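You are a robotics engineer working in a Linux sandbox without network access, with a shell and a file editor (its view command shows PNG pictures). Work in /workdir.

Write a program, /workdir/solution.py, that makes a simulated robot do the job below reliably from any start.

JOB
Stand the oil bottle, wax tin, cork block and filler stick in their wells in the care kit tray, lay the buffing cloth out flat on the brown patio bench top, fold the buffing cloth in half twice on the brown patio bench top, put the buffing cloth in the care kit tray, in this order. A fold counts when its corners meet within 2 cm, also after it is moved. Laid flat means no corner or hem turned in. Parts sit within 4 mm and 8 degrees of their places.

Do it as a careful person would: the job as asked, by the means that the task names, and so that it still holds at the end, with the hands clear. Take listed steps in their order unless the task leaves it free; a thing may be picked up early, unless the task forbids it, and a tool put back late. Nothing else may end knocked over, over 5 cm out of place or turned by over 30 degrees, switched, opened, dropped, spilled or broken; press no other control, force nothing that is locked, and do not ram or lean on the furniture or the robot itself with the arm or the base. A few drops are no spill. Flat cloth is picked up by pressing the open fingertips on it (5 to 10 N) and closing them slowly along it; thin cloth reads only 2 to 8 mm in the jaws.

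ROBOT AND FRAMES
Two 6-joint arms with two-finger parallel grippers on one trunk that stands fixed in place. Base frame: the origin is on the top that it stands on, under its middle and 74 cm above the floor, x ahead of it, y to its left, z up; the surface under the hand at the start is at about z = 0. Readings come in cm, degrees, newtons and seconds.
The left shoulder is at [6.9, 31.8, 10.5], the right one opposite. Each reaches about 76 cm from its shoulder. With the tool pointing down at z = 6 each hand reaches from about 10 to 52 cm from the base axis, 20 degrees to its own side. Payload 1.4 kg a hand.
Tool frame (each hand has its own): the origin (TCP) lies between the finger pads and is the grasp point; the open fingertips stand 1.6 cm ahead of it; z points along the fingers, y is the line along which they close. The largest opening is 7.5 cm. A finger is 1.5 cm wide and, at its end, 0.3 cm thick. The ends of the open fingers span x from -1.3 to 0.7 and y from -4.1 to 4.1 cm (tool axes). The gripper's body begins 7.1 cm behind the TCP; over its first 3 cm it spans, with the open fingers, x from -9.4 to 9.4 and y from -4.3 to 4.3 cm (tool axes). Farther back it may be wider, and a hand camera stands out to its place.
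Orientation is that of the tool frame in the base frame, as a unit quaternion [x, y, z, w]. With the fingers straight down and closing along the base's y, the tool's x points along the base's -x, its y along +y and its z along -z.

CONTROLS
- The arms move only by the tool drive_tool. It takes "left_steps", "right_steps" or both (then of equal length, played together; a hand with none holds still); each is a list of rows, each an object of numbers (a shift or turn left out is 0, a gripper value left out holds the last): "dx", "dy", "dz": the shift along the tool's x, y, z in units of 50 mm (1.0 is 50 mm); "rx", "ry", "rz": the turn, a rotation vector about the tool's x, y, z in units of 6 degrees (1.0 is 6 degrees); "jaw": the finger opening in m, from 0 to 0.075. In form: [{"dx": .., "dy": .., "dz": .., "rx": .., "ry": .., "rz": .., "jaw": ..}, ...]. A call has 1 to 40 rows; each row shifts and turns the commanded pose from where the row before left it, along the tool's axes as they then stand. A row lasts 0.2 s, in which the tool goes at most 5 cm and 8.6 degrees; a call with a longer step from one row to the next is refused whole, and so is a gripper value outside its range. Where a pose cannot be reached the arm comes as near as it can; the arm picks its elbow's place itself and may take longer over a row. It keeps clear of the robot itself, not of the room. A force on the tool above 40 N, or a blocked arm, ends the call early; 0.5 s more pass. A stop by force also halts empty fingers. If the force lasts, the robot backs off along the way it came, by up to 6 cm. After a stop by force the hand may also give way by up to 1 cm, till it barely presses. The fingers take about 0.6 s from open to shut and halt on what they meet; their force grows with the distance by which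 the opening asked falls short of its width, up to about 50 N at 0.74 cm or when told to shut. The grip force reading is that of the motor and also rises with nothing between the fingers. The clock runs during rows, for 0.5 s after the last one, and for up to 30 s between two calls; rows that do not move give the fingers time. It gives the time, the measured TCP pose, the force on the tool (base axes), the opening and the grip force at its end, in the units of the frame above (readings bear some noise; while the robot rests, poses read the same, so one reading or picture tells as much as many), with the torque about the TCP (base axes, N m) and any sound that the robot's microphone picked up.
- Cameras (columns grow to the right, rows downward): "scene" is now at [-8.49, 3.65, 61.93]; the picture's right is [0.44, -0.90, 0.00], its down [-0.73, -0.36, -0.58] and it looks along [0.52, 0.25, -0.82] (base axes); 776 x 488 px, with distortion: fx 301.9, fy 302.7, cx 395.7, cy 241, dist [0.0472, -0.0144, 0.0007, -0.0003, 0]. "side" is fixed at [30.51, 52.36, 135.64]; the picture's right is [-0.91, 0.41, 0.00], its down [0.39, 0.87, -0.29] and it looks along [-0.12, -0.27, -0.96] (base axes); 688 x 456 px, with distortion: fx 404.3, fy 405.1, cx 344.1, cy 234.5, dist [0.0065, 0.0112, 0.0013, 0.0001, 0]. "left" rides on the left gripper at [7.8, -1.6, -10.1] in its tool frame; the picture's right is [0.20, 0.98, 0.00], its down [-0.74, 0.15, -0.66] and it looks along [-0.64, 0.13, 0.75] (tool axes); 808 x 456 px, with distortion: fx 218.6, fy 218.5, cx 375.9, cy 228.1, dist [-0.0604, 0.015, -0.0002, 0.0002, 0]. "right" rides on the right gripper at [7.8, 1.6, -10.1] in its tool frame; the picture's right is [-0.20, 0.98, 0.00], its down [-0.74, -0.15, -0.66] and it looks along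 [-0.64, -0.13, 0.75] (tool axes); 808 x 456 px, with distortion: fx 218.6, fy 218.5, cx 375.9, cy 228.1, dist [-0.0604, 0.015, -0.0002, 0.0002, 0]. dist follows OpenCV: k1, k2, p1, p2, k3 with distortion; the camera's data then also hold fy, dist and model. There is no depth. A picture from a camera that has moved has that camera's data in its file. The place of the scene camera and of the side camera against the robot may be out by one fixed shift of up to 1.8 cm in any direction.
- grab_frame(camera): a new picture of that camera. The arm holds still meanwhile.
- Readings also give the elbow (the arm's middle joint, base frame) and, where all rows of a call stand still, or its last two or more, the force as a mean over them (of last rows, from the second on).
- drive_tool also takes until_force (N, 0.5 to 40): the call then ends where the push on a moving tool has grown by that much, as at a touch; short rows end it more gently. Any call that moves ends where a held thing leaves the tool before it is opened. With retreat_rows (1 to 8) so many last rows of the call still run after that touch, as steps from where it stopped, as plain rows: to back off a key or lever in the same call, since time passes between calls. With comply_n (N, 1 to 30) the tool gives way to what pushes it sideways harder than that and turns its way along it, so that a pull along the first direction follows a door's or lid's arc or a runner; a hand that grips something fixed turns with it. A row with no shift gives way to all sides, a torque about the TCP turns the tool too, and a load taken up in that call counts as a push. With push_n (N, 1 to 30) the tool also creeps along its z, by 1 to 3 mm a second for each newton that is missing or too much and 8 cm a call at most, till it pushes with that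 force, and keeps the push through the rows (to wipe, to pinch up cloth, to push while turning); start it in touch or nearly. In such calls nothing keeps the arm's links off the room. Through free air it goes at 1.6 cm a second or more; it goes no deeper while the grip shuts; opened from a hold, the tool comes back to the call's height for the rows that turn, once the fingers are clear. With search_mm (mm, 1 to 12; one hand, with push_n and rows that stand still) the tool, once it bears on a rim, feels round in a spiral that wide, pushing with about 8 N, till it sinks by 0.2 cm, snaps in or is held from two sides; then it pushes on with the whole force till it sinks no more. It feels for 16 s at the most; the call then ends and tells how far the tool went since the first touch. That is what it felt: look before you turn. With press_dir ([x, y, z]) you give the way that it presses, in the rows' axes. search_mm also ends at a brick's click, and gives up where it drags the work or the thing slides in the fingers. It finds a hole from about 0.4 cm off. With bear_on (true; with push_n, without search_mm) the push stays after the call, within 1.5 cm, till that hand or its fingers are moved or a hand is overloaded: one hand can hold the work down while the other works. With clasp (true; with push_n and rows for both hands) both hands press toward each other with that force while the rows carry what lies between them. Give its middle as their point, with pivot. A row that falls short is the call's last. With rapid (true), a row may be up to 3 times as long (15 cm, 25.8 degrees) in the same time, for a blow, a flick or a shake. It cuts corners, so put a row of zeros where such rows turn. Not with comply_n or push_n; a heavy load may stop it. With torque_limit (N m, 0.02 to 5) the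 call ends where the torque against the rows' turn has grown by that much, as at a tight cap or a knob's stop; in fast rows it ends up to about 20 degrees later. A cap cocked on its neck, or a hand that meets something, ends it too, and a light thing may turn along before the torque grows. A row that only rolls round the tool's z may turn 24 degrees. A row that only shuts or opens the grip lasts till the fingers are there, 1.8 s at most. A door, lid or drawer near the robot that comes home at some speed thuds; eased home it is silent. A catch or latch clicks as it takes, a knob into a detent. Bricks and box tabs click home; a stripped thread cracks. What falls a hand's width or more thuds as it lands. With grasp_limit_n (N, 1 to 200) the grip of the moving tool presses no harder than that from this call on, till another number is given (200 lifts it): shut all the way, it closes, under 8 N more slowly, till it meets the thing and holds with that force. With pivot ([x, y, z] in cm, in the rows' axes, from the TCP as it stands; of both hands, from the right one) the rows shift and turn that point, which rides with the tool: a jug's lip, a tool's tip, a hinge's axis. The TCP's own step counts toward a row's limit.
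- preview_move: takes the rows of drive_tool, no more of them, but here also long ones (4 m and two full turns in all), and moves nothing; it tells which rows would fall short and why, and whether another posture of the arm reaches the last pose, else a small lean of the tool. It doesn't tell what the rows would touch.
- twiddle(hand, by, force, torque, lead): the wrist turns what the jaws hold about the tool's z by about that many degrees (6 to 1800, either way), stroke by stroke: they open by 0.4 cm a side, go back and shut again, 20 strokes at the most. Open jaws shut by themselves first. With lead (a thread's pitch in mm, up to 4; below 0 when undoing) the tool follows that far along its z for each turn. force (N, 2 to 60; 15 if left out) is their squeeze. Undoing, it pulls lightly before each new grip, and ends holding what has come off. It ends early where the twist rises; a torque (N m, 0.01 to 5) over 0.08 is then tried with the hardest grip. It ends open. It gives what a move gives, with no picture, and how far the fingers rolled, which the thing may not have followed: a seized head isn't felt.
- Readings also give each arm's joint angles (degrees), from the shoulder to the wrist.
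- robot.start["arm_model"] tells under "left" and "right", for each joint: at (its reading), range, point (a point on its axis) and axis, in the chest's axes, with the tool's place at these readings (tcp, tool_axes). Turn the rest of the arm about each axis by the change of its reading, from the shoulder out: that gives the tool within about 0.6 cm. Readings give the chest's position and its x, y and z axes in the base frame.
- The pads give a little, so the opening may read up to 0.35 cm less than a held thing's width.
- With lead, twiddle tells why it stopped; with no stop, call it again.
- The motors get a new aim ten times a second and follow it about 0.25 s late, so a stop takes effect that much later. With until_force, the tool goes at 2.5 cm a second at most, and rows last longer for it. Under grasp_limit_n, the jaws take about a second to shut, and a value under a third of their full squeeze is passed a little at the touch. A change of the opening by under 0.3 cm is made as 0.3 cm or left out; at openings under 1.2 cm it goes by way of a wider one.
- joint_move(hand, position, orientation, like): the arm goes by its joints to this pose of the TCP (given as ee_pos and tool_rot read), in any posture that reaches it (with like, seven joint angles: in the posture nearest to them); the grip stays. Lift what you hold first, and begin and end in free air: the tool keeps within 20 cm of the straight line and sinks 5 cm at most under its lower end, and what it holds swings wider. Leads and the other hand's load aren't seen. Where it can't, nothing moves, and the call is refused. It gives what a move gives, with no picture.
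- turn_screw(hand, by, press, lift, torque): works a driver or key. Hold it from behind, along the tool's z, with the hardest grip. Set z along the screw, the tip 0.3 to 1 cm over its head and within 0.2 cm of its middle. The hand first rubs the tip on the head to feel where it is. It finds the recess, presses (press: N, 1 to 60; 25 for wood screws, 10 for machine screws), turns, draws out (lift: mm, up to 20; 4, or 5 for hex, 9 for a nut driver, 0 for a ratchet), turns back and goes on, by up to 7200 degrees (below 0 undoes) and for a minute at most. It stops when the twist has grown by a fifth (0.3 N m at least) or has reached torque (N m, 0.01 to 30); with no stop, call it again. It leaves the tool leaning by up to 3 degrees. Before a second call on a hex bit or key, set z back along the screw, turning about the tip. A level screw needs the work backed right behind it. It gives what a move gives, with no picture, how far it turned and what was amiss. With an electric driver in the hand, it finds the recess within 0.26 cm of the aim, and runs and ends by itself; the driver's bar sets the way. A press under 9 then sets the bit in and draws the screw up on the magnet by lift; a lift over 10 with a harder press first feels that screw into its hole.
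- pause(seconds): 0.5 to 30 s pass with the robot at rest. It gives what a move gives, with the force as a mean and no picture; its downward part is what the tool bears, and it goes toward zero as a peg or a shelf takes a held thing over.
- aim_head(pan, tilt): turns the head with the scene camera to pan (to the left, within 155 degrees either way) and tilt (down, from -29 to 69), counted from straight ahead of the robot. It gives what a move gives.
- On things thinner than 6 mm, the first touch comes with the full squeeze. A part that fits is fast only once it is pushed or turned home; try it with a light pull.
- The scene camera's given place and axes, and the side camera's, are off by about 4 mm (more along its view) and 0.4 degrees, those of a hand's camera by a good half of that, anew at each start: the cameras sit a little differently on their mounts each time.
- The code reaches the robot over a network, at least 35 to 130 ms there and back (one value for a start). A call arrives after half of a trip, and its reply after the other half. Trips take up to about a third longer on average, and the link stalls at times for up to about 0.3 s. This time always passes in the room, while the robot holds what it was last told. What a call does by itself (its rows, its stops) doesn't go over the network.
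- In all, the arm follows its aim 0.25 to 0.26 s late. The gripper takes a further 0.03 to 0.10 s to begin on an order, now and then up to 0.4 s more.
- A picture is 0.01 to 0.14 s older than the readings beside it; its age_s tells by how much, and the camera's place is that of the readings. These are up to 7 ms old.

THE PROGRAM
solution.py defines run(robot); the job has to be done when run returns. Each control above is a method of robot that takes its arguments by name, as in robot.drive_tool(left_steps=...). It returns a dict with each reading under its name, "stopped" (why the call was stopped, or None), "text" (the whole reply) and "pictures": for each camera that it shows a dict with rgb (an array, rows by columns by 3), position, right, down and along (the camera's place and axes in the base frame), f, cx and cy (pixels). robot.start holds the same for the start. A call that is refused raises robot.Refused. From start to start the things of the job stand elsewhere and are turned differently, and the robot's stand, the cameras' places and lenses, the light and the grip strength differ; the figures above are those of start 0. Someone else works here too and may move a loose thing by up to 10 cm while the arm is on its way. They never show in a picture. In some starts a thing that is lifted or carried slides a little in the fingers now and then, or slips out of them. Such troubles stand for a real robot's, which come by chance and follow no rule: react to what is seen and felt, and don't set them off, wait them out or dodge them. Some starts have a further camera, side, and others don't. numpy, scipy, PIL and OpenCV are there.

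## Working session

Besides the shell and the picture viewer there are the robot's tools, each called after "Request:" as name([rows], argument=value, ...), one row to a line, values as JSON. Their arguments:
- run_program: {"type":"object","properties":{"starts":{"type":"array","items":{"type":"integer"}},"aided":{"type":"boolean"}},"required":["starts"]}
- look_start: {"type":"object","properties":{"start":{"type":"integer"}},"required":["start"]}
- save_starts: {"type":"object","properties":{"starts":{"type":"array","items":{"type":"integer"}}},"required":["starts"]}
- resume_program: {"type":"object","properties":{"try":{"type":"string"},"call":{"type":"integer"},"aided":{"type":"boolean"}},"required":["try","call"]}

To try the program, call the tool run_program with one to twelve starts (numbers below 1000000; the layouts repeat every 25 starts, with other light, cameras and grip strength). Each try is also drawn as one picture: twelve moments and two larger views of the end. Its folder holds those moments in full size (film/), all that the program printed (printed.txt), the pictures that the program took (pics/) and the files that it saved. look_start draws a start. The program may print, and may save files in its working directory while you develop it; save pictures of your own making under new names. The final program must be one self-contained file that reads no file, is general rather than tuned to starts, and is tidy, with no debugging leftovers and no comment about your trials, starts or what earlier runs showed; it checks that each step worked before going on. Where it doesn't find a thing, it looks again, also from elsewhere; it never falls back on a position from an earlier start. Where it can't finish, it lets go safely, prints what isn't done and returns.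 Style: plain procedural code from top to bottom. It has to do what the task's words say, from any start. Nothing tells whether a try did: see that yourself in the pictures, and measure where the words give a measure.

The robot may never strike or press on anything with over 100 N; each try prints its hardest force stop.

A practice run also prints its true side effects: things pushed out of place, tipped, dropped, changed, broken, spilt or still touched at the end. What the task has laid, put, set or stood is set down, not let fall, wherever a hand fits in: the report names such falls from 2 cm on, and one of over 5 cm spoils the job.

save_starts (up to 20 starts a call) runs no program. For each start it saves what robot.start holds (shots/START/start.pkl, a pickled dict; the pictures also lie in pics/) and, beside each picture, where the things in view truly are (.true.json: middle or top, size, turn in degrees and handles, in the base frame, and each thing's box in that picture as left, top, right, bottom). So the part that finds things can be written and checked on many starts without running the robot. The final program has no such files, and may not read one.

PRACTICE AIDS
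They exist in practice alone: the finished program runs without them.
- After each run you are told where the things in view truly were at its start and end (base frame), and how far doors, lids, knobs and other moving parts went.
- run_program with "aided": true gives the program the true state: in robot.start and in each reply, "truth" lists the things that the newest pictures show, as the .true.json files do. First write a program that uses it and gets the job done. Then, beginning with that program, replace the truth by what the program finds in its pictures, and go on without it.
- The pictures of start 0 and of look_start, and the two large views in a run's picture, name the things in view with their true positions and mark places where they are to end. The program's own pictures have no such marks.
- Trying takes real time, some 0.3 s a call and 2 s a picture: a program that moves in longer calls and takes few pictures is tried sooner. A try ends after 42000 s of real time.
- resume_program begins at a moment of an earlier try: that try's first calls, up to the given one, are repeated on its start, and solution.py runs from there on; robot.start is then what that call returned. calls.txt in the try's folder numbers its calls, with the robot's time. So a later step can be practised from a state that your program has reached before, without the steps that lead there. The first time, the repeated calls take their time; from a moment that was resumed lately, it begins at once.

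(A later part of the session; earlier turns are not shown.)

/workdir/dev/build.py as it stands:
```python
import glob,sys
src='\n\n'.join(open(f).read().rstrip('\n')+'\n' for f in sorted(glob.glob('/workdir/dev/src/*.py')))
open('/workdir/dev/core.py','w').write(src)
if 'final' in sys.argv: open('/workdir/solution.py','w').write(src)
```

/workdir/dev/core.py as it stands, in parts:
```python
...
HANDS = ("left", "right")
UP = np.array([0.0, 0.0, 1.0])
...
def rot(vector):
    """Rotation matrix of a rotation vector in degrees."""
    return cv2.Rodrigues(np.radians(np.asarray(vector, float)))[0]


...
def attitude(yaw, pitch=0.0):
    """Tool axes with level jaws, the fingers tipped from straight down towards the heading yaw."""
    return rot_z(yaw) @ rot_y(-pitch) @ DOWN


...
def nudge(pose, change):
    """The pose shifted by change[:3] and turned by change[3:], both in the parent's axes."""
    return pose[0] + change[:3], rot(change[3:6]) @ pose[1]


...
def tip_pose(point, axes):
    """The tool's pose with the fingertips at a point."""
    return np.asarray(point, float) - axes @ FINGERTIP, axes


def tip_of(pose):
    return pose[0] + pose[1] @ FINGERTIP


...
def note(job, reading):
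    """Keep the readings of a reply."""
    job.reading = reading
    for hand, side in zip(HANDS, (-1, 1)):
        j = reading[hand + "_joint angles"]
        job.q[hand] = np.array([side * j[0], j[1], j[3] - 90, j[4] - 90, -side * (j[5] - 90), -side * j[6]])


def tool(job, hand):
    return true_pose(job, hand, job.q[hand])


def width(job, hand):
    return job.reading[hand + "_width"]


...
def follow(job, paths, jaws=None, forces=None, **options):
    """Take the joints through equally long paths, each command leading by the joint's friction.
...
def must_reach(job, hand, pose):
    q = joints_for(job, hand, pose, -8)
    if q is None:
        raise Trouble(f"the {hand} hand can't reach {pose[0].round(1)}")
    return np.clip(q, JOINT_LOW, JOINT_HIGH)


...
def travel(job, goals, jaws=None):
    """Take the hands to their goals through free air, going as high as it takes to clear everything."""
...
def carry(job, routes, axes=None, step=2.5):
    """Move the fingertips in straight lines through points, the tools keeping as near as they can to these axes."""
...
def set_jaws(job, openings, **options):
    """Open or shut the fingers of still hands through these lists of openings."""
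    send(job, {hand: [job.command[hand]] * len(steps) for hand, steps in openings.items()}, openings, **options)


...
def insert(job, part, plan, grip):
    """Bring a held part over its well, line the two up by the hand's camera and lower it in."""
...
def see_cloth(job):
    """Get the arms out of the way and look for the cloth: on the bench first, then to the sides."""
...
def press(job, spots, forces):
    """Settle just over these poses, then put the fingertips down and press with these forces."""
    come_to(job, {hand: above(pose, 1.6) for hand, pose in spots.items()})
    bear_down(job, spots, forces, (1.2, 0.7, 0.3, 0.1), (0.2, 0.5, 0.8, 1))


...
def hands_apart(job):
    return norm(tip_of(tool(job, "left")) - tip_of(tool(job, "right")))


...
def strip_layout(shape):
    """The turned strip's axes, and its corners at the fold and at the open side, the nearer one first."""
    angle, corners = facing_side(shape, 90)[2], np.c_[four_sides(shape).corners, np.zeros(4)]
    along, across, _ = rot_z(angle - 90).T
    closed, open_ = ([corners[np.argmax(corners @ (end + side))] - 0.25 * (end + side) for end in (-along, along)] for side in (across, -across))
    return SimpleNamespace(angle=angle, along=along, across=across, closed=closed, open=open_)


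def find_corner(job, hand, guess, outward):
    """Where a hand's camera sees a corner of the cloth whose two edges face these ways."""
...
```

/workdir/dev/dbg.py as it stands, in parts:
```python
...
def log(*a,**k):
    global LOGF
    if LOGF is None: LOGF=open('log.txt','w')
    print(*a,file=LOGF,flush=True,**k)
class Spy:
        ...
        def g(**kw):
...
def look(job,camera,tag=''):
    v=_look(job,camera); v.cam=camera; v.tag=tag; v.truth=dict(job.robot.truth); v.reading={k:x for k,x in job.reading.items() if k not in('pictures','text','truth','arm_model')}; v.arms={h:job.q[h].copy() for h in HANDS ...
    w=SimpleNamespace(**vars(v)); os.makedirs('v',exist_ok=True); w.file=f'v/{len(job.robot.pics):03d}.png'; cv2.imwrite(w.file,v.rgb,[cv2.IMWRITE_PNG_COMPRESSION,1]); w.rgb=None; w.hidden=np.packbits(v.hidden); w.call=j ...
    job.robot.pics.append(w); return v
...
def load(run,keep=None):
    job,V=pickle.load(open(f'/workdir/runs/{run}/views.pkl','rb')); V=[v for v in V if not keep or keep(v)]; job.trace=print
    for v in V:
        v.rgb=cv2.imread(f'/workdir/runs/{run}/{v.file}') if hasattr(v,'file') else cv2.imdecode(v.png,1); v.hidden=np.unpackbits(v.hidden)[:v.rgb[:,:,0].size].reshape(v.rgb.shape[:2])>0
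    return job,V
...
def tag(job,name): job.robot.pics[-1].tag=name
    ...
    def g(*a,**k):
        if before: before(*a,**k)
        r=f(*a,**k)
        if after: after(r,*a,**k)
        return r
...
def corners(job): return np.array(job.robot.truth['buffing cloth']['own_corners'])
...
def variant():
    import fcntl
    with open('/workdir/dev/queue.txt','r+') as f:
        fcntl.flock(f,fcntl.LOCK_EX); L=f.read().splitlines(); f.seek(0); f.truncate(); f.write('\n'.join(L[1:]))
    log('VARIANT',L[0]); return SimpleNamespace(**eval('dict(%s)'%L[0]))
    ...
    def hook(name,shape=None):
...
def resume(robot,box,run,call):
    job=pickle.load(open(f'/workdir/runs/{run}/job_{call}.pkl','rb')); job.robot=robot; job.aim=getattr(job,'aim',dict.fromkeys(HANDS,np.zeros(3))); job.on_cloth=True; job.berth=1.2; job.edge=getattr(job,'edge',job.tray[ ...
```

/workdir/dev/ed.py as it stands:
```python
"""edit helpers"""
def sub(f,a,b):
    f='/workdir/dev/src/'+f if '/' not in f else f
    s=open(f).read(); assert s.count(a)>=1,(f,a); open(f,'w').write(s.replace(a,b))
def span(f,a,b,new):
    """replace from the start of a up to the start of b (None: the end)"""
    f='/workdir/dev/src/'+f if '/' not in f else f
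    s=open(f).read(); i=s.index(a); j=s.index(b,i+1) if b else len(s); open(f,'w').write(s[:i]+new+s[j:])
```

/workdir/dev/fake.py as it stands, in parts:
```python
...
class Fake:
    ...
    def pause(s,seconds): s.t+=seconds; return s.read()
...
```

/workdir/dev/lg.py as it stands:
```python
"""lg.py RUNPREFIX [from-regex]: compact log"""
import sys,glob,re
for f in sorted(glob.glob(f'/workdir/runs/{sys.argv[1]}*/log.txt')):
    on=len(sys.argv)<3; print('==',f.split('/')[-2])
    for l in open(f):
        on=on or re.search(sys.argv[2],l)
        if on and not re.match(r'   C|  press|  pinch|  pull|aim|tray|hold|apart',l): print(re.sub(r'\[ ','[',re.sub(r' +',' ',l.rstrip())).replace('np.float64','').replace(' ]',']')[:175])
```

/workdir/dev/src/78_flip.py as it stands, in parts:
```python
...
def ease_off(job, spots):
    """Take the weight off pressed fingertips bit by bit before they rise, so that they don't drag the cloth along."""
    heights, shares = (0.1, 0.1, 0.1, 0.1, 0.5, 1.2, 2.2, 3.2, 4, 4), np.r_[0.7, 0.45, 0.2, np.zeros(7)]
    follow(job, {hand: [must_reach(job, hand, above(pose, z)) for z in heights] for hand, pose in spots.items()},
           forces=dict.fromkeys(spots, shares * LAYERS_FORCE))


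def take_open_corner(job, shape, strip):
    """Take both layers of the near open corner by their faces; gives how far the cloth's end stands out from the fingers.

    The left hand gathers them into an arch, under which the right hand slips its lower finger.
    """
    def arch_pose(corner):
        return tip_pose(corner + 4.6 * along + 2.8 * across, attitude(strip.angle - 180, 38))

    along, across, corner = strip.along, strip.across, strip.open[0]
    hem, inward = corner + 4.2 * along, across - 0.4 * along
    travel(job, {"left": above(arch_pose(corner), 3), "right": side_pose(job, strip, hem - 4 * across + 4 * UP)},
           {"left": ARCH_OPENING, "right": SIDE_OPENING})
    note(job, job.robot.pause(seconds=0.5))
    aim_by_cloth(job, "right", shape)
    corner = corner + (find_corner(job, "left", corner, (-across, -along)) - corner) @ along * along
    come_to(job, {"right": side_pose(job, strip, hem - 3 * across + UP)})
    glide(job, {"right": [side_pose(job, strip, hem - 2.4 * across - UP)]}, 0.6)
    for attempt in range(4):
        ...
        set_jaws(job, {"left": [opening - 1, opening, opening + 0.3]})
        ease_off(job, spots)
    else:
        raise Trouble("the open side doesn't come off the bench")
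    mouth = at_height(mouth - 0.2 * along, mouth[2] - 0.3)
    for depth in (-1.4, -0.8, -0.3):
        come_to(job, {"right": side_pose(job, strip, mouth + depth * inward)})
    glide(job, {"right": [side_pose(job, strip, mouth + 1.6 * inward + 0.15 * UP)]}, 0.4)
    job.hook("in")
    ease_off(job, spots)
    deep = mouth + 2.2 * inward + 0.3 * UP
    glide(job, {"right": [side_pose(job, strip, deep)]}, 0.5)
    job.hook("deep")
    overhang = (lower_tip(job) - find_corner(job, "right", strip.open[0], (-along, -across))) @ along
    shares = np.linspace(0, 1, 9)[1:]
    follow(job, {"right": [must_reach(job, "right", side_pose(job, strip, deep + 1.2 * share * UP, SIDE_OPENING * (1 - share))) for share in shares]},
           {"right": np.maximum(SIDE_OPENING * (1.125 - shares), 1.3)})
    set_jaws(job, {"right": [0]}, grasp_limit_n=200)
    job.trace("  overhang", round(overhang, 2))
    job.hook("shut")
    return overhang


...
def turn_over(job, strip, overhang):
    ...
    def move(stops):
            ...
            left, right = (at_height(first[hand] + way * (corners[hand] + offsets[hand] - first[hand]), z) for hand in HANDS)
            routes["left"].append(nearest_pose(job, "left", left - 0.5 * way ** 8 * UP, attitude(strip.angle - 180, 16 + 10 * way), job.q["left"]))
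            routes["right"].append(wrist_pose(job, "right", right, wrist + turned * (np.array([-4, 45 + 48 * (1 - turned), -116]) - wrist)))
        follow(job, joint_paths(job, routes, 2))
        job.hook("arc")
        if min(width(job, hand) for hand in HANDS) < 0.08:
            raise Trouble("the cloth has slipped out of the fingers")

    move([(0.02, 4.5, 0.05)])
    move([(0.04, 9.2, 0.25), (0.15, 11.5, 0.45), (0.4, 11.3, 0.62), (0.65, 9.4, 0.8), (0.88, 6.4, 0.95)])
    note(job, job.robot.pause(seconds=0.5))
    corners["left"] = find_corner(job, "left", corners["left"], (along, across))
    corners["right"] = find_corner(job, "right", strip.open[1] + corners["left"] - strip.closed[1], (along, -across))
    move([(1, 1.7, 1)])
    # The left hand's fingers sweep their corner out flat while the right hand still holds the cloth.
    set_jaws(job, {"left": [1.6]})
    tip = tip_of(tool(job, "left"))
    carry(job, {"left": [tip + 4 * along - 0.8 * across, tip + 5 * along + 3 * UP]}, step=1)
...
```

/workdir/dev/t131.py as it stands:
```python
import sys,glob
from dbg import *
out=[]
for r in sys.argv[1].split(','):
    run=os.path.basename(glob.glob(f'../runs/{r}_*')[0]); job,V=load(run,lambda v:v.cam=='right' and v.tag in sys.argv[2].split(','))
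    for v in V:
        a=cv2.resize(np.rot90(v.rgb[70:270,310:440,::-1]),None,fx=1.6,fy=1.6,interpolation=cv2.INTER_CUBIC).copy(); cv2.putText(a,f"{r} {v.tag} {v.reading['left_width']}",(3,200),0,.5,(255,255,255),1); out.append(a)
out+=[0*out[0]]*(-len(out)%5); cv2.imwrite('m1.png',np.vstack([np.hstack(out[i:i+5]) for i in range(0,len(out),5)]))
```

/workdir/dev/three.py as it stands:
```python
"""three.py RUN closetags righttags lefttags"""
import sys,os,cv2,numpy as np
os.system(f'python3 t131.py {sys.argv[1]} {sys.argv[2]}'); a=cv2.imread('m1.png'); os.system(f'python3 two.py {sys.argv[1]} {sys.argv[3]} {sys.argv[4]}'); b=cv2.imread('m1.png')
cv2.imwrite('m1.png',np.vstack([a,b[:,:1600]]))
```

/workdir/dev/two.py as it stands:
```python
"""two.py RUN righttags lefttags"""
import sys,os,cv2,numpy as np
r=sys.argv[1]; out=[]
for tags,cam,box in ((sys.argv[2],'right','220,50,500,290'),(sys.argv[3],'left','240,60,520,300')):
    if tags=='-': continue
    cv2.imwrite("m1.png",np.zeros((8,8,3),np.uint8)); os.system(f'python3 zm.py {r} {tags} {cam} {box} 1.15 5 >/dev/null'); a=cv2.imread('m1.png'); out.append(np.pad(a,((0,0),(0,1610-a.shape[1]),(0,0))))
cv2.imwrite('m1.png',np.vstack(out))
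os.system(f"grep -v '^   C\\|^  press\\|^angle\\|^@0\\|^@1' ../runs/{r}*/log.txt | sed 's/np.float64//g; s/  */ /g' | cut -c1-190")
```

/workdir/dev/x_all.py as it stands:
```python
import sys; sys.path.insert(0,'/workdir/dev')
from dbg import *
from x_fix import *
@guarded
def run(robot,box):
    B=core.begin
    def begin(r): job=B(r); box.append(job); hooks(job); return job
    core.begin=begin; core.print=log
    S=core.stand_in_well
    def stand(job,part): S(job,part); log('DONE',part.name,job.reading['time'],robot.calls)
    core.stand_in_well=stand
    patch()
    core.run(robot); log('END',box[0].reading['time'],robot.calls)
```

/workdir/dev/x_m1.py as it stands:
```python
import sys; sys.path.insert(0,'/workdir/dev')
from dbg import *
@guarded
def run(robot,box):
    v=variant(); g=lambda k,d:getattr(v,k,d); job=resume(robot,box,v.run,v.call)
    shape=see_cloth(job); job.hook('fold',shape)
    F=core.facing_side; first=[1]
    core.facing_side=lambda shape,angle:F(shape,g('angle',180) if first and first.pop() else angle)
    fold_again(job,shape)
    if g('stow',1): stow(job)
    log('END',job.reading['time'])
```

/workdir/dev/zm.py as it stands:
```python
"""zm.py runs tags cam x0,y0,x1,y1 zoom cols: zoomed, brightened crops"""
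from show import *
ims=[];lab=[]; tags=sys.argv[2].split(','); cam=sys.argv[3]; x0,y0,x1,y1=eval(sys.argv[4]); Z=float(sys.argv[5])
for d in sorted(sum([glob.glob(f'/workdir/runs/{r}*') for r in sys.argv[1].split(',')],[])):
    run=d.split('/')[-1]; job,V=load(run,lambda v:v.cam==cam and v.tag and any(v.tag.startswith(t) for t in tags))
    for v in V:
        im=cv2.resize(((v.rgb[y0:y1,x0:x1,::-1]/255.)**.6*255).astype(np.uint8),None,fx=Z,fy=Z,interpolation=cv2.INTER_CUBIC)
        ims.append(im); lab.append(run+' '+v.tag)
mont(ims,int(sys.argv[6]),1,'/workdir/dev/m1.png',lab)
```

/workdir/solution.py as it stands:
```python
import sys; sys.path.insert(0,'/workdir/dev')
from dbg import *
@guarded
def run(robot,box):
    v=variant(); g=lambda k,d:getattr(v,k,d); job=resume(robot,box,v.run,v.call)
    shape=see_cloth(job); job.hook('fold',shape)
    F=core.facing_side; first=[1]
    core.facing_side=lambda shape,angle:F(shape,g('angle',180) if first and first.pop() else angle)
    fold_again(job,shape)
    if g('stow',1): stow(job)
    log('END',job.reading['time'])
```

```bash
cd /workdir/dev; sed -i '/x_fix/d;/patch()/d' x_all.py; python3 - <<'E'
from ed import *
sub('78_flip.py','''    job.hook("in")
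    ease_off(job, spots)
''','''    job.hook("in")
    # Spreading the arch out again over the finger brings the two layers back into register.
    set_jaws(job, {"left": [opening - 1, opening - 0.3, opening + 0.1]})
    job.hook("in")
    ease_off(job, spots)
    job.hook("in")
''')
sub('78_flip.py','corner + 4.6 * along + 2.8','corner + 5 * along + 2.8')
sub('78_flip.py','corner + 4.2 * along, across','corner + 4.6 * along, across')
sub('78_flip.py','move([(0.02, 4.5, 0.05)])\n    move([(0.04,','move([(0.05, 4.5, 0.05)])\n    move([(0.06,')
E
python3 build.py; cp x_m1.py ../solution.py; echo "run='125_start130',call=7,angle=115" > queue.txt
```

```text
(no output)
```

Request:
resume_program(try="163_start130", call=357, aided=true)

```text
start 130: the program ran to its end; ended at 859 s after 115 calls; force stops 0; side effects: none; picture: runs/188_start130/film.png
truly, at the start (base frame, cm): worktop oil bottle middle [50.2, 34.7, 5.2], turned 119.0 degrees; wax tin middle [39.8, -10.5, 1.9], turned -20.0 degrees; cork block middle [54.2, 0.0, 1.9], turned 137.0 degrees; filler stick middle [59.3, 22.9, 3.4], turned 0.0 degrees; buffing cloth middle [9.4, 66.1, 2.1], its own corners [[22.5, 68.5, 0.4], [10.2, 70.7, 0.1], [-3.1, 69.0, 0.1], [5.3, 56.1, 0.1]], 20% lying open; brown patio bench top top [27.0, -15.0, 0.0], turned -90.0 degrees; care kit tray top [28.6, 17.0, 0.6], turned -90.0 degrees; care kit tray middle [32.5, 17.0, 1.8], turned 90.0 degrees
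truly, at the end (base frame, cm): worktop oil bottle middle [44.7, 8.1, 5.8], turned 55.0 degrees; wax tin middle [44.5, 14.8, 2.5], turned -19.0 degrees; cork block middle [44.6, 21.9, 2.5], turned -90.0 degrees; filler stick middle [44.7, 26.8, 4.0], turned -13.0 degrees; buffing cloth middle [29.0, 16.5, 1.0], its own corners [[20.1, 7.9, 0.7], [22.3, 7.1, 1.0], [21.9, 6.9, 0.9], [20.1, 9.7, 1.0]], 27% lying open; brown patio bench top top [27.0, -15.0, 0.0], turned -90.0 degrees; care kit tray top [28.6, 17.0, 0.6], turned -90.0 degrees; care kit carton middle [4.5, -61.0, 5.5], turned 96.0 degrees
```

```bash
cd /workdir/dev; python3 lg.py 188; python3 three.py 188 open,in,deep,shut arc,swept,end lshut,swept,sshut,sin >/dev/null
```

```text
== 188_start130
VARIANT run='125_start130',call=7,angle=115
@0 fold call 1 t 678 open 0.52 cover 0.54 sides [36.2 18.1 36.3 17.9] gaps [0.3 0.3 0.7 0.5] pairs [0.4 0.7 34.7 35. 35.3 35.6] w [0.0, 0.0]
@1 fold call 9 t 704 open 0.51 cover 0.54 sides [35.9 17.8 36.4 17.9] gaps [0.2 0.3 0.5 0.5] pairs [0.4 0.6 34.8 35.1 35.3 35.6] w [0.0, 0.0]
 edge 2 edge 13 edge 0 edge 13 corner left [-0. 0.07]
 arch [-1.21 0.05 0.3] 0.42
# open B [56.4 -28.9 0.2] rel [-0.5 0.4 0.1] [-33.7 2.3 0.4] [-33.6 2.4 -0.1] MAX 33.8 | held-tip [-3.9 1.5 -2.] [-3.8 1.6 -2.5] z 2.6 w [4.46, 4.51]
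# in B [56.4 -28.9 0.2] rel [-0.5 0.4 0.1] [-33.7 2.4 0.6] [-33.2 2.4 0.6] MAX 33.8 | held-tip [-2.4 -2.3 -1.8] [-1.9 -2.3 -1.8] z 2.6 w [4.46, 4.51]
# in B [56.4 -28.9 0.2] rel [-0.5 0.4 0.1] [-34.1 3.1 1.9] [-33.3 2.4 1.] MAX 34.3 | held-tip [-2.8 -1.7 -0.5] [-2. -2.4 -1.4] z 2.6 w [6.45, 4.51]
# in B [56.4 -28.9 0.2] rel [-0.5 0.4 0.1] [-34.2 2.3 0.7] [-33.4 2.3 0.7] MAX 34.3 | held-tip [-2.9 -2.6 -1.8] [-2.1 -2.6 -1.8] z 2.7 w [6.46, 4.53]
# deep B [56.4 -28.9 0.2] rel [-0.5 0.4 0.1] [-34.5 2.5 0.8] [-33.6 2.6 0.9] MAX 34.6 | held-tip [-2.9 -2.9 -1.7] [-2. -2.8 -1.6] z 2.7 w [6.46, 4.53]
 edge 7 edge 2 edge 13 edge 2 corner right [0.57 0.]
 overhang 3.2
# shut B [56.4 -28.9 0.2] rel [-0.5 0.4 0.1] [-34.9 2.8 2.] [-33.4 2.7 1.7] MAX 35.1 | held-tip [-3. -2. 0.8] [-1.5 -2.1 0.5] z 1.4 w [6.46, 0.29]
 edge 13 edge 8 edge 13 edge 8 corner left [-0.95 0.63]
STOPPED drive_tool stopped in row 3 (left hand): the held thing left the tool; the commanded pose is now the measured one
# lshut B [55.8 -27.5 0.2] rel [-0.6 0.4 0.1] [-34.4 1.4 2.2] [-32.9 1.3 1.9] MAX 34.5 | held-tip [-3. -2. 0.8] [-1.5 -2.1 0.5] z 1.6 w [0.0, 0.29]
 edge 13 edge 11 edge 13 edge 11 corner left [-0.19 0.69]
# lshut B [55.5 -26.7 0.2] rel [-0.6 0.4 0.1] [-34.1 0.5 2.2] [-32.5 0.5 1.9] MAX 34.2 | held-tip [-3.1 -2. 0.8] [-1.5 -2. 0.5] z 1.6 w [0.16, 0.29]
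# arc B [55.7 -26.6 0.2] rel [-0.7 0.3 0.1] [-33.4 0.6 5.2] [-31.9 0.4 4.9] MAX 33.8 | held-tip [-3.3 -1.7 1.1] [-1.8 -1.9 0.8] z 4.3 w [0.16, 0.29]
# arc B [55.4 -26.7 0.2] rel [-0.6 0.3 0.1] [-4.8 -0.6 9.3] [-6.1 -0.4 9.4] MAX 11.2 | held-tip [2.5 -1. 2.8] [1.2 -0.8 2.9] z 6.7 w [0.16, 0.3]
 edge 13 edge 13 edge 13 edge 13 corner left [-1.07 1.1]
 edge 13 edge 13 edge 13 edge 13 corner right [0.07 0.4]
# arc B [55.4 -26.7 0.2] rel [-0.6 0.3 0.1] [-2. 0. 4.2] [-3.3 0.2 4.5] MAX 5.6 | held-tip [2.8 -0.8 2.3] [1.5 -0.6 2.6] z 2.1 w [0.16, 0.3]
# swept B [55.4 -26.8 0.2] rel [-0.6 0.4 0.1] [-2.1 0.4 4.5] [-3.3 0.3 4.4] MAX 5.5 | held-tip [2.8 -0.4 2.7] [1.6 -0.5 2.6] z 2.0 w [1.57, 0.3]
# end B [55.4 -26.7 0.1] rel [-0.5 0.3 0.2] [-1.1 -2.4 0.] [-1.9 -2.1 0.2] MAX 2.8 | held-tip [4.5 2.8 -7.] [3.7 3.1 -6.8] z 7.1 w [1.57, 1.4]
@2 fold call 86 t 802 open 0.27 cover 0.29 sides [17.6 18.8 17.9 20.5] gaps [1.7 0.1 0.8 1.4] pairs [0.6 0.9 2.6 2.8 2.8 2.8] w [1.57, 1.4]
@3 stow call 88 t 804 open 0.27 cover 0.26 sides [17.3 18.4 16.9 20.] gaps [2. 0.2 0.8 2.] pairs [0.6 0.9 2.6 2.8 2.8 2.8] w [1.57, 1.4]
@4 stow call 96 t 828 open 0.27 cover 0.26 sides [17.1 17.3 20. 17.1] gaps [0.2 0.6 1.1 1.6] pairs [0.7 0.8 2.7 2.8 2.8 2.9] w [1.57, 7.5]
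STOPPED drive_tool stopped in row 1 (left hand): the held thing left the tool; the commanded pose is now the measured one
@5 sshut call 108 t 848 open 0.25 pairs [0.7 1.8 2.6 2.8 3.5 3.7] w [0.32, 7.5]
@6 sin call 111 t 853 open 0.26 pairs [0.5 1.8 2.1 2.4 3.3 3.4] w [0.32, 7.5]
@7 stow call 115 t 859 open 0.27 cover 0.27 sides [17.2 18.4 19.7 16.9] gaps [0.2 0.9 1.2 0.3] pairs [0.5 1.8 2.1 2.4 3.3 3.4] w [4.46, 7.5]
END 859.1
```

View /workdir/dev/m1.png

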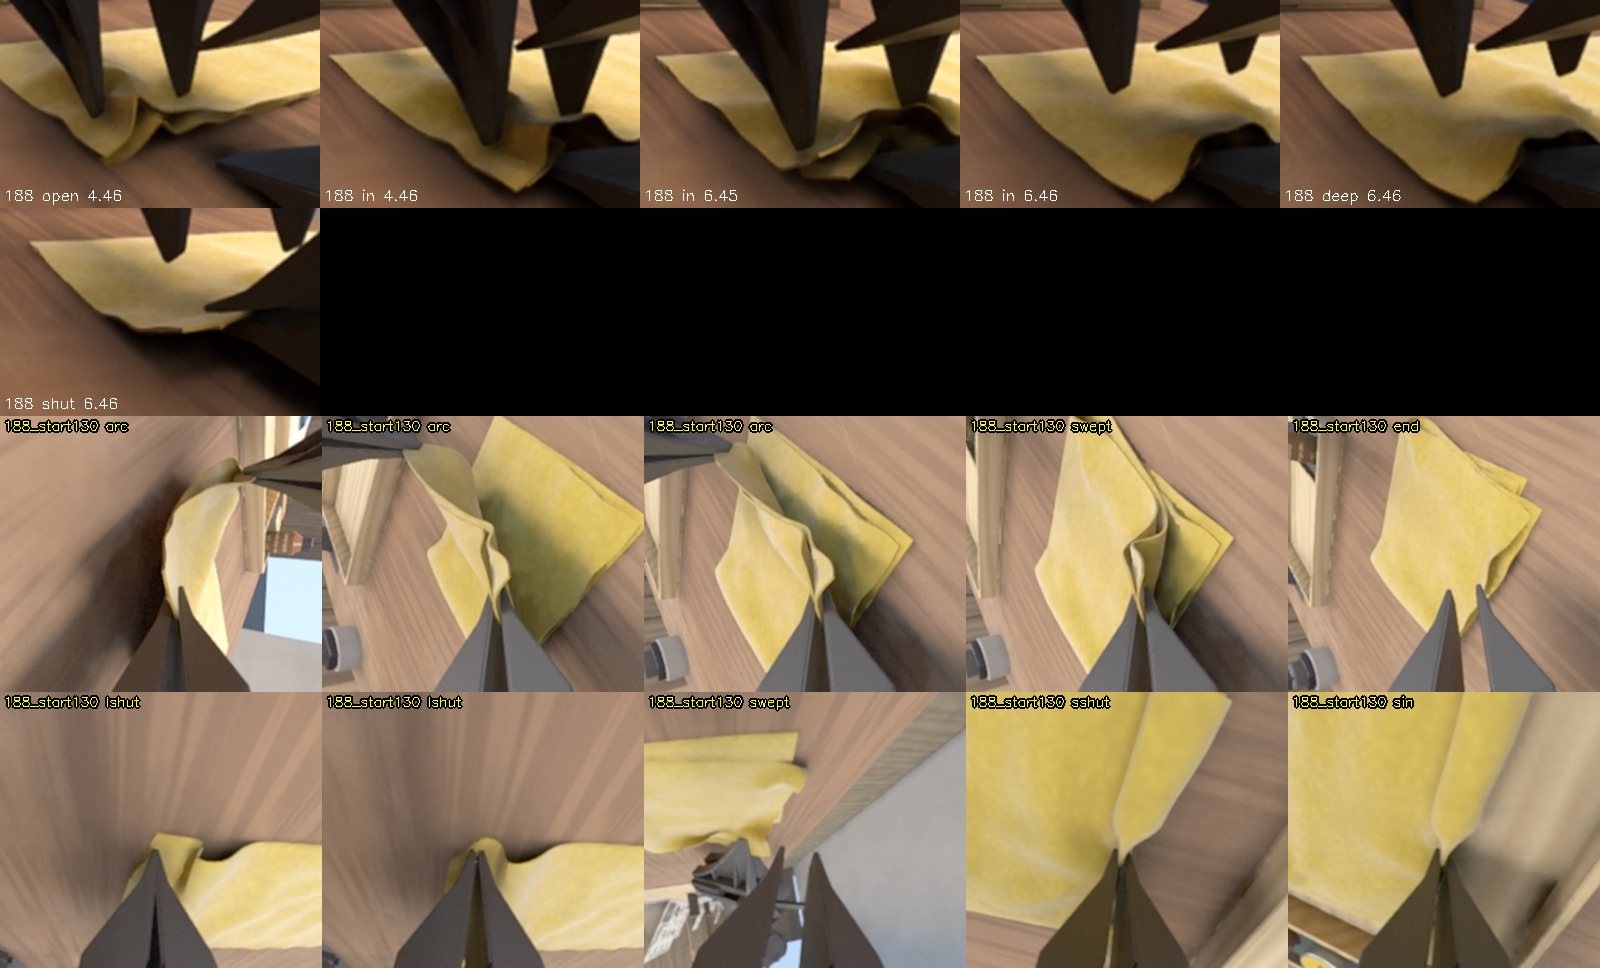

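```bash
cd /workdir/dev; cat > t137.py <<'E'
import sys,glob
from dbg import *
run=os.path.basename(glob.glob(f'../runs/{sys.argv[1]}*')[0]); job,V=load(run,lambda v:v.tag and v.cam!='scene')
for v in V:
    job.q=v.arms; P={h:tool(job,h) for h in HANDS}; C=np.array(v.truth['buffing cloth']['own_corners'])
    print(v.cam[0],v.tag.ljust(6),*[tip_of(P[h]).round(1) for h in HANDS],'%.1f'%hands_apart(job),'Rz',P['right'][1][:,2].round(2),'Ry',P['right'][1][:,1].round(2),C[:,:2].round(1).tolist())
E
python3 t137.py 188; python3 zm.py 188 arc,swept,lshut left 150,60,650,400 1 3
```

```text
r open   [ 26.8 -23.9   0.6] [ 26.6 -28.1   2.6] 4.7 Rz [ 0.08  0.91 -0.4 ] Ry [0.06 0.39 0.92] [[22.7, -26.6], [55.9, -28.5], [56.4, -28.9], [22.8, -26.5]]
r in     [ 26.7 -23.9   0.6] [ 25.1 -24.2   2.6] 2.6 Rz [ 0.1   0.91 -0.41] Ry [0.01 0.41 0.91] [[22.7, -26.5], [55.9, -28.5], [56.4, -28.9], [23.2, -26.5]]
r in     [ 27.2 -23.9   0.6] [ 25.1 -24.1   2.6] 2.9 Rz [ 0.1   0.91 -0.41] Ry [0.01 0.41 0.91] [[22.3, -25.8], [55.9, -28.5], [56.4, -28.9], [23.1, -26.5]]
r in     [ 26.8 -24.    3.9] [ 25.1 -24.    2.7] 2.1 Rz [ 0.1   0.91 -0.4 ] Ry [0.01 0.41 0.91] [[22.2, -26.6], [55.9, -28.5], [56.4, -28.9], [23.0, -26.6]]
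r deep   [ 26.8 -23.9   3.9] [ 24.8 -23.5   2.7] 2.3 Rz [ 0.1   0.91 -0.41] Ry [0.01 0.41 0.91] [[21.9, -26.4], [55.9, -28.5], [56.4, -28.9], [22.8, -26.3]]
r shut   [ 26.7 -24.    4.1] [ 24.5 -24.1   1.4] 3.5 Rz [ 0.08  0.91 -0.4 ] Ry [0.01 0.4  0.91] [[21.5, -26.1], [55.9, -28.5], [56.4, -28.9], [23.0, -26.2]]
l lshut  [ 24.1 -11.1   0.8] [ 24.5 -24.3   1.5] 13.2 Rz [ 0.08  0.91 -0.4 ] Ry [0.02 0.4  0.92] [[21.4, -26.1], [55.2, -27.1], [55.8, -27.5], [22.9, -26.2]]
r lshut  [ 24.1 -11.1   0.8] [ 24.4 -24.1   1.6] 13.1 Rz [ 0.08  0.91 -0.4 ] Ry [0.02 0.4  0.92] [[21.4, -26.1], [55.2, -27.1], [55.8, -27.5], [22.9, -26.2]]
l lshut  [ 23.6 -11.1   0.7] [ 24.5 -24.3   1.6] 13.3 Rz [ 0.08  0.91 -0.4 ] Ry [0.03 0.4  0.92] [[21.4, -26.2], [54.9, -26.3], [55.5, -26.7], [23.0, -26.2]]
r lshut  [ 23.6 -11.1   0.7] [ 24.5 -24.2   1.6] 13.2 Rz [ 0.08  0.91 -0.4 ] Ry [0.03 0.4  0.92] [[21.4, -26.2], [54.9, -26.3], [55.5, -26.7], [23.0, -26.2]]
l arc    [ 25.5 -11.1   4.9] [ 25.6 -24.4   4.3] 13.4 Rz [ 0.15  0.89 -0.43] Ry [0.05 0.43 0.9 ] [[22.3, -26.0], [55.0, -26.3], [55.7, -26.6], [23.8, -26.2]]
r arc    [ 25.5 -11.1   4.9] [ 25.6 -24.3   4.3] 13.3 Rz [ 0.14  0.89 -0.43] Ry [0.05 0.43 0.9 ] [[22.3, -26.0], [55.0, -26.3], [55.7, -26.6], [23.8, -26.2]]
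l arc    [ 49.5 -11.9   7.2] [ 48.2 -26.4   6.8] 14.5 Rz [-0.06  0.8  -0.6 ] Ry [ 0.7  -0.39 -0.6 ] [[50.6, -27.3], [54.8, -26.4], [55.4, -26.7], [49.3, -27.1]]
r arc    [ 49.5 -11.9   7.2] [ 48.1 -26.3   6.7] 14.5 Rz [-0.07  0.8  -0.6 ] Ry [ 0.69 -0.39 -0.6 ] [[50.6, -27.3], [54.8, -26.4], [55.4, -26.7], [49.3, -27.1]]
l arc    [ 51.9 -11.2   2.5] [ 50.7 -26.    2.1] 14.9 Rz [-0.14  0.77 -0.62] Ry [ 0.6  -0.44 -0.67] [[53.4, -26.7], [54.8, -26.4], [55.4, -26.7], [52.1, -26.5]]
r arc    [ 51.9 -11.2   2.5] [ 50.6 -25.9   2.1] 14.7 Rz [-0.14  0.77 -0.62] Ry [ 0.6  -0.44 -0.68] [[53.4, -26.7], [54.8, -26.4], [55.4, -26.7], [52.1, -26.5]]
l swept  [52.2 -7.7  9. ] [ 50.6 -26.1   2. ] 19.7 Rz [-0.14  0.77 -0.63] Ry [ 0.59 -0.44 -0.67] [[53.3, -26.4], [54.8, -26.4], [55.4, -26.8], [52.1, -26.5]]
r swept  [52.2 -7.7  9. ] [ 50.5 -26.    2. ] 19.6 Rz [-0.14  0.77 -0.63] Ry [ 0.59 -0.44 -0.67] [[53.3, -26.4], [54.8, -26.4], [55.4, -26.8], [52.1, -26.5]]
r end    [52.  -7.8  9. ] [ 49.8 -31.9   7.1] 24.3 Rz [ 0.02  0.75 -0.66] Ry [ 0.57 -0.55 -0.62] [[54.3, -29.1], [54.9, -26.4], [55.4, -26.7], [53.5, -28.8]]
l sshut  [29.  -4.3  1.4] [ 16.5 -58.7  23.1] 59.9 Rz [ 0.17 -0.48 -0.86] Ry [ 0.94  0.34 -0.  ] [[19.1, -17.2], [21.8, -17.9], [21.4, -18.5], [19.4, -15.4]]
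l sin    [29.1 22.7  1.6] [ 16.4 -58.8  23.1] 85.2 Rz [ 0.17 -0.48 -0.86] Ry [ 0.94  0.34 -0.  ] [[20.1, 7.9], [22.3, 7.1], [21.9, 6.9], [20.1, 9.7]]
```

View /workdir/dev/m1.png

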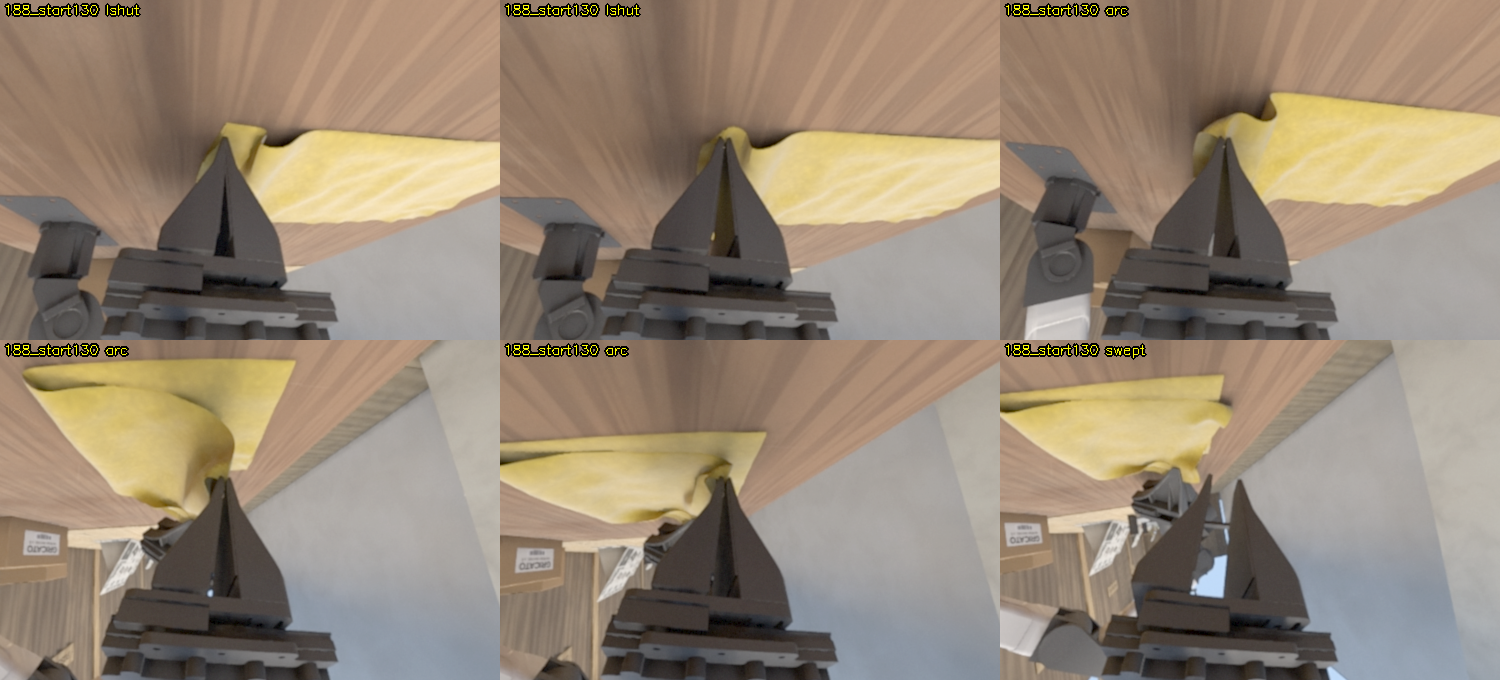

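```bash
cd /workdir/dev; cat > x_s1.py <<'E'
import sys; sys.path.insert(0,'/workdir/dev')
from dbg import *
@guarded
def run(robot,box):
    v=variant(); g=lambda k,d:getattr(v,k,d); job=resume(robot,box,'125_start130',7)
    shape=see_cloth(job); s=strip_layout(shape); C0=corners(job); op=g('op',4.1); F=g('F',6.)
    spot=lambda c:tip_pose(c+(op/2-g('gap',.6))*s.along-g('ins',1.)*s.across,rot(-g('lean',6)*s.across)@attitude(s.angle-180,16))
    c=s.closed[0]
    travel(job,{'left':nudge(spot(c),(*(3.5*UP-3*s.across),0,0,0))},{'left':op}); note(job,job.robot.pause(seconds=.5))
    c=find_corner(job,'left',c,(s.across,-s.along)); p=spot(c); R=np.c_[s.along,s.across,UP]
    def see(t): look(job,'left',t); log(t,((tip_of(tool(job,'left'))-c)@R).round(2),'w',width(job,'left'),job.reading['left_force'],'moved',((corners(job)-C0)@R)[:,:2].round(1).tolist())
    press(job,{'left':p},{'left':F}); see('pressed')
    sh=np.linspace(0,1,g('n',4)+1)[1:]
    follow(job,{'left':[must_reach(job,'left',(p[0]+.1*UP+k*g('k',1.)*op/2*s.along,p[1])) for k in sh]},{'left':op*(1-sh)},{'left':F+(g('F2',F)-F)*sh**2},grasp_limit_n=200); see('shut')
    carry(job,{'left':[tip_of(tool(job,'left'))+5*UP+1.5*s.along]},step=2); see('up')
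E
cp x_s1.py ../solution.py; printf "F=6\nF=6,lean=3,k=1.3\nF=12,k=1.3,F2=5" > queue.txt
```

```text
(no output)
```

Request:
resume_program(try="163_start130", call=357, aided=true)

```text
start 130: the program ran to its end; ended at 679 s after 1 calls; force stops 0; side effects: none; picture: runs/189_start130/film.png
truly, at the start (base frame, cm): worktop oil bottle middle [50.2, 34.7, 5.2], turned 119.0 degrees; wax tin middle [39.8, -10.5, 1.9], turned -20.0 degrees; cork block middle [54.2, 0.0, 1.9], turned 137.0 degrees; filler stick middle [59.3, 22.9, 3.4], turned 0.0 degrees; buffing cloth middle [9.4, 66.1, 2.1], its own corners [[22.5, 68.5, 0.4], [10.2, 70.7, 0.1], [-3.1, 69.0, 0.1], [5.3, 56.1, 0.1]], 20% lying open; brown patio bench top top [27.0, -15.0, 0.0], turned -90.0 degrees; care kit tray top [28.6, 17.0, 0.6], turned -90.0 degrees; care kit tray middle [32.5, 17.0, 1.8], turned 90.0 degrees
truly, at the end (base frame, cm): worktop oil bottle middle [44.7, 8.1, 5.8], turned 55.0 degrees; wax tin middle [44.5, 14.8, 2.5], turned -19.0 degrees; cork block middle [44.6, 21.9, 2.5], turned -90.0 degrees; filler stick middle [44.7, 26.8, 4.0], turned -13.0 degrees; buffing cloth middle [36.5, -20.1, 0.2], its own corners [[23.8, -35.0, 0.3], [55.7, -20.5, 0.3], [56.4, -20.6, 0.2], [24.1, -34.9, 0.1]], 52% lying open; brown patio bench top top [27.0, -15.0, 0.0], turned -90.0 degrees; care kit tray top [28.6, 17.0, 0.6], turned -90.0 degrees; care kit carton middle [4.5, -61.0, 5.5], turned 96.0 degrees
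```

Request:
resume_program(try="163_start130", call=357, aided=true)

```text
start 130: the program ran to its end; ended at 679 s after 1 calls; force stops 0; side effects: none; picture: runs/190_start130/film.png
truly, at the start (base frame, cm): worktop oil bottle middle [50.2, 34.7, 5.2], turned 119.0 degrees; wax tin middle [39.8, -10.5, 1.9], turned -20.0 degrees; cork block middle [54.2, 0.0, 1.9], turned 137.0 degrees; filler stick middle [59.3, 22.9, 3.4], turned 0.0 degrees; buffing cloth middle [9.4, 66.1, 2.1], its own corners [[22.5, 68.5, 0.4], [10.2, 70.7, 0.1], [-3.1, 69.0, 0.1], [5.3, 56.1, 0.1]], 20% lying open; brown patio bench top top [27.0, -15.0, 0.0], turned -90.0 degrees; care kit tray top [28.6, 17.0, 0.6], turned -90.0 degrees; care kit tray middle [32.5, 17.0, 1.8], turned 90.0 degrees
truly, at the end (base frame, cm): worktop oil bottle middle [44.7, 8.1, 5.8], turned 55.0 degrees; wax tin middle [44.5, 14.8, 2.5], turned -19.0 degrees; cork block middle [44.6, 21.9, 2.5], turned -90.0 degrees; filler stick middle [44.7, 26.8, 4.0], turned -13.0 degrees; buffing cloth middle [36.5, -20.1, 0.2], its own corners [[23.8, -35.0, 0.3], [55.7, -20.5, 0.3], [56.4, -20.6, 0.2], [24.1, -34.9, 0.1]], 52% lying open; brown patio bench top top [27.0, -15.0, 0.0], turned -90.0 degrees; care kit tray top [28.6, 17.0, 0.6], turned -90.0 degrees; care kit carton middle [4.5, -61.0, 5.5], turned 96.0 degrees
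```

Request:
resume_program(try="163_start130", call=357, aided=true)

```text
start 130: the program ran to its end; ended at 679 s after 1 calls; force stops 0; side effects: none; picture: runs/191_start130/film.png
truly, at the start (base frame, cm): worktop oil bottle middle [50.2, 34.7, 5.2], turned 119.0 degrees; wax tin middle [39.8, -10.5, 1.9], turned -20.0 degrees; cork block middle [54.2, 0.0, 1.9], turned 137.0 degrees; filler stick middle [59.3, 22.9, 3.4], turned 0.0 degrees; buffing cloth middle [9.4, 66.1, 2.1], its own corners [[22.5, 68.5, 0.4], [10.2, 70.7, 0.1], [-3.1, 69.0, 0.1], [5.3, 56.1, 0.1]], 20% lying open; brown patio bench top top [27.0, -15.0, 0.0], turned -90.0 degrees; care kit tray top [28.6, 17.0, 0.6], turned -90.0 degrees; care kit tray middle [32.5, 17.0, 1.8], turned 90.0 degrees
truly, at the end (base frame, cm): worktop oil bottle middle [44.7, 8.1, 5.8], turned 55.0 degrees; wax tin middle [44.5, 14.8, 2.5], turned -19.0 degrees; cork block middle [44.6, 21.9, 2.5], turned -90.0 degrees; filler stick middle [44.7, 26.8, 4.0], turned -13.0 degrees; buffing cloth middle [36.5, -20.1, 0.2], its own corners [[23.8, -35.0, 0.3], [55.7, -20.5, 0.3], [56.4, -20.6, 0.2], [24.1, -34.9, 0.1]], 52% lying open; brown patio bench top top [27.0, -15.0, 0.0], turned -90.0 degrees; care kit tray top [28.6, 17.0, 0.6], turned -90.0 degrees; care kit carton middle [4.5, -61.0, 5.5], turned 96.0 degrees
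```

```bash
cd /workdir/dev; for r in 189 190 191; do python3 lg.py $r; done; python3 zm.py 189,190,191 pressed,shut,up left 290,140,490,260 2.6 3
```

```text
== 189_start130
VARIANT F=6
FAILED [raised(job, hand, pose, height * share) for pose, share in (
 (tool(job, hand), 0.5), (tool(job, hand), 1), (goal, 1), (goal, 0.5), (goal, 0))] for hand, goal in goals.items()})
 File "/workdir/dev/core.py", line 724, in joint_paths
 stops = {hand: np.array([job.q[hand], *(must_reach(job, hand, pose) for pose in route)]) for hand, route in routes.items()}
 ^^^^^^^^^^^^^^^^^^^^^^^^^^^^^^^^^^^^^^^^^^^^^^^^^^^^^^^^^^^^^^^
 File "/workdir/dev/core.py", line 724, in <genexpr>
 stops = {hand: np.array([job.q[hand], *(must_reach(job, hand, pose) for pose in route)]) for hand, route in routes.items()}
 ~~~~~~~~~~^^^^^^^^^^^^^^^^^
 File "/workdir/dev/core.py", line 708, in must_reach
 raise Trouble(f"the {hand} hand can't reach {pose[0].round(1)}")
core.Trouble: the left hand can't reach [19.5 -22.2 5.1]

== 190_start130
VARIANT F=6,lean=3,k=1.3
FAILED [raised(job, hand, pose, height * share) for pose, share in (
 (tool(job, hand), 0.5), (tool(job, hand), 1), (goal, 1), (goal, 0.5), (goal, 0))] for hand, goal in goals.items()})
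 File "/workdir/dev/core.py", line 724, in joint_paths
 stops = {hand: np.array([job.q[hand], *(must_reach(job, hand, pose) for pose in route)]) for hand, route in routes.items()}
 ^^^^^^^^^^^^^^^^^^^^^^^^^^^^^^^^^^^^^^^^^^^^^^^^^^^^^^^^^^^^^^^
 File "/workdir/dev/core.py", line 724, in <genexpr>
 stops = {hand: np.array([job.q[hand], *(must_reach(job, hand, pose) for pose in route)]) for hand, route in routes.items()}
 ~~~~~~~~~~^^^^^^^^^^^^^^^^^
 File "/workdir/dev/core.py", line 708, in must_reach
 raise Trouble(f"the {hand} hand can't reach {pose[0].round(1)}")
core.Trouble: the left hand can't reach [19.6 -22.2 5.1]

== 191_start130
VARIANT F=12,k=1.3,F2=5
FAILED [raised(job, hand, pose, height * share) for pose, share in (
 (tool(job, hand), 0.5), (tool(job, hand), 1), (goal, 1), (goal, 0.5), (goal, 0))] for hand, goal in goals.items()})
 File "/workdir/dev/core.py", line 724, in joint_paths
 stops = {hand: np.array([job.q[hand], *(must_reach(job, hand, pose) for pose in route)]) for hand, route in routes.items()}
 ^^^^^^^^^^^^^^^^^^^^^^^^^^^^^^^^^^^^^^^^^^^^^^^^^^^^^^^^^^^^^^^
 File "/workdir/dev/core.py", line 724, in <genexpr>
 stops = {hand: np.array([job.q[hand], *(must_reach(job, hand, pose) for pose in route)]) for hand, route in routes.items()}
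 ~~~~~~~~~~^^^^^^^^^^^^^^^^^
 File "/workdir/dev/core.py", line 708, in must_reach
 raise Trouble(f"the {hand} hand can't reach {pose[0].round(1)}")
core.Trouble: the left hand can't reach [19.5 -22.2 5.1]

Traceback (most recent call last):
  File "/workdir/dev/zm.py", line 9, in <module>
    mont(ims,int(sys.argv[6]),1,'/workdir/dev/m1.png',lab)
    ~~~~^^^^^^^^^^^^^^^^^^^^^^^^^^^^^^^^^^^^^^^^^^^^^^^^^^
  File "/workdir/dev/mont.py", line 5, in mont
    h=max(i.shape[0] for i in ims); w=max(i.shape[1] for i in ims)
ValueError: max() iterable argument is empty
```

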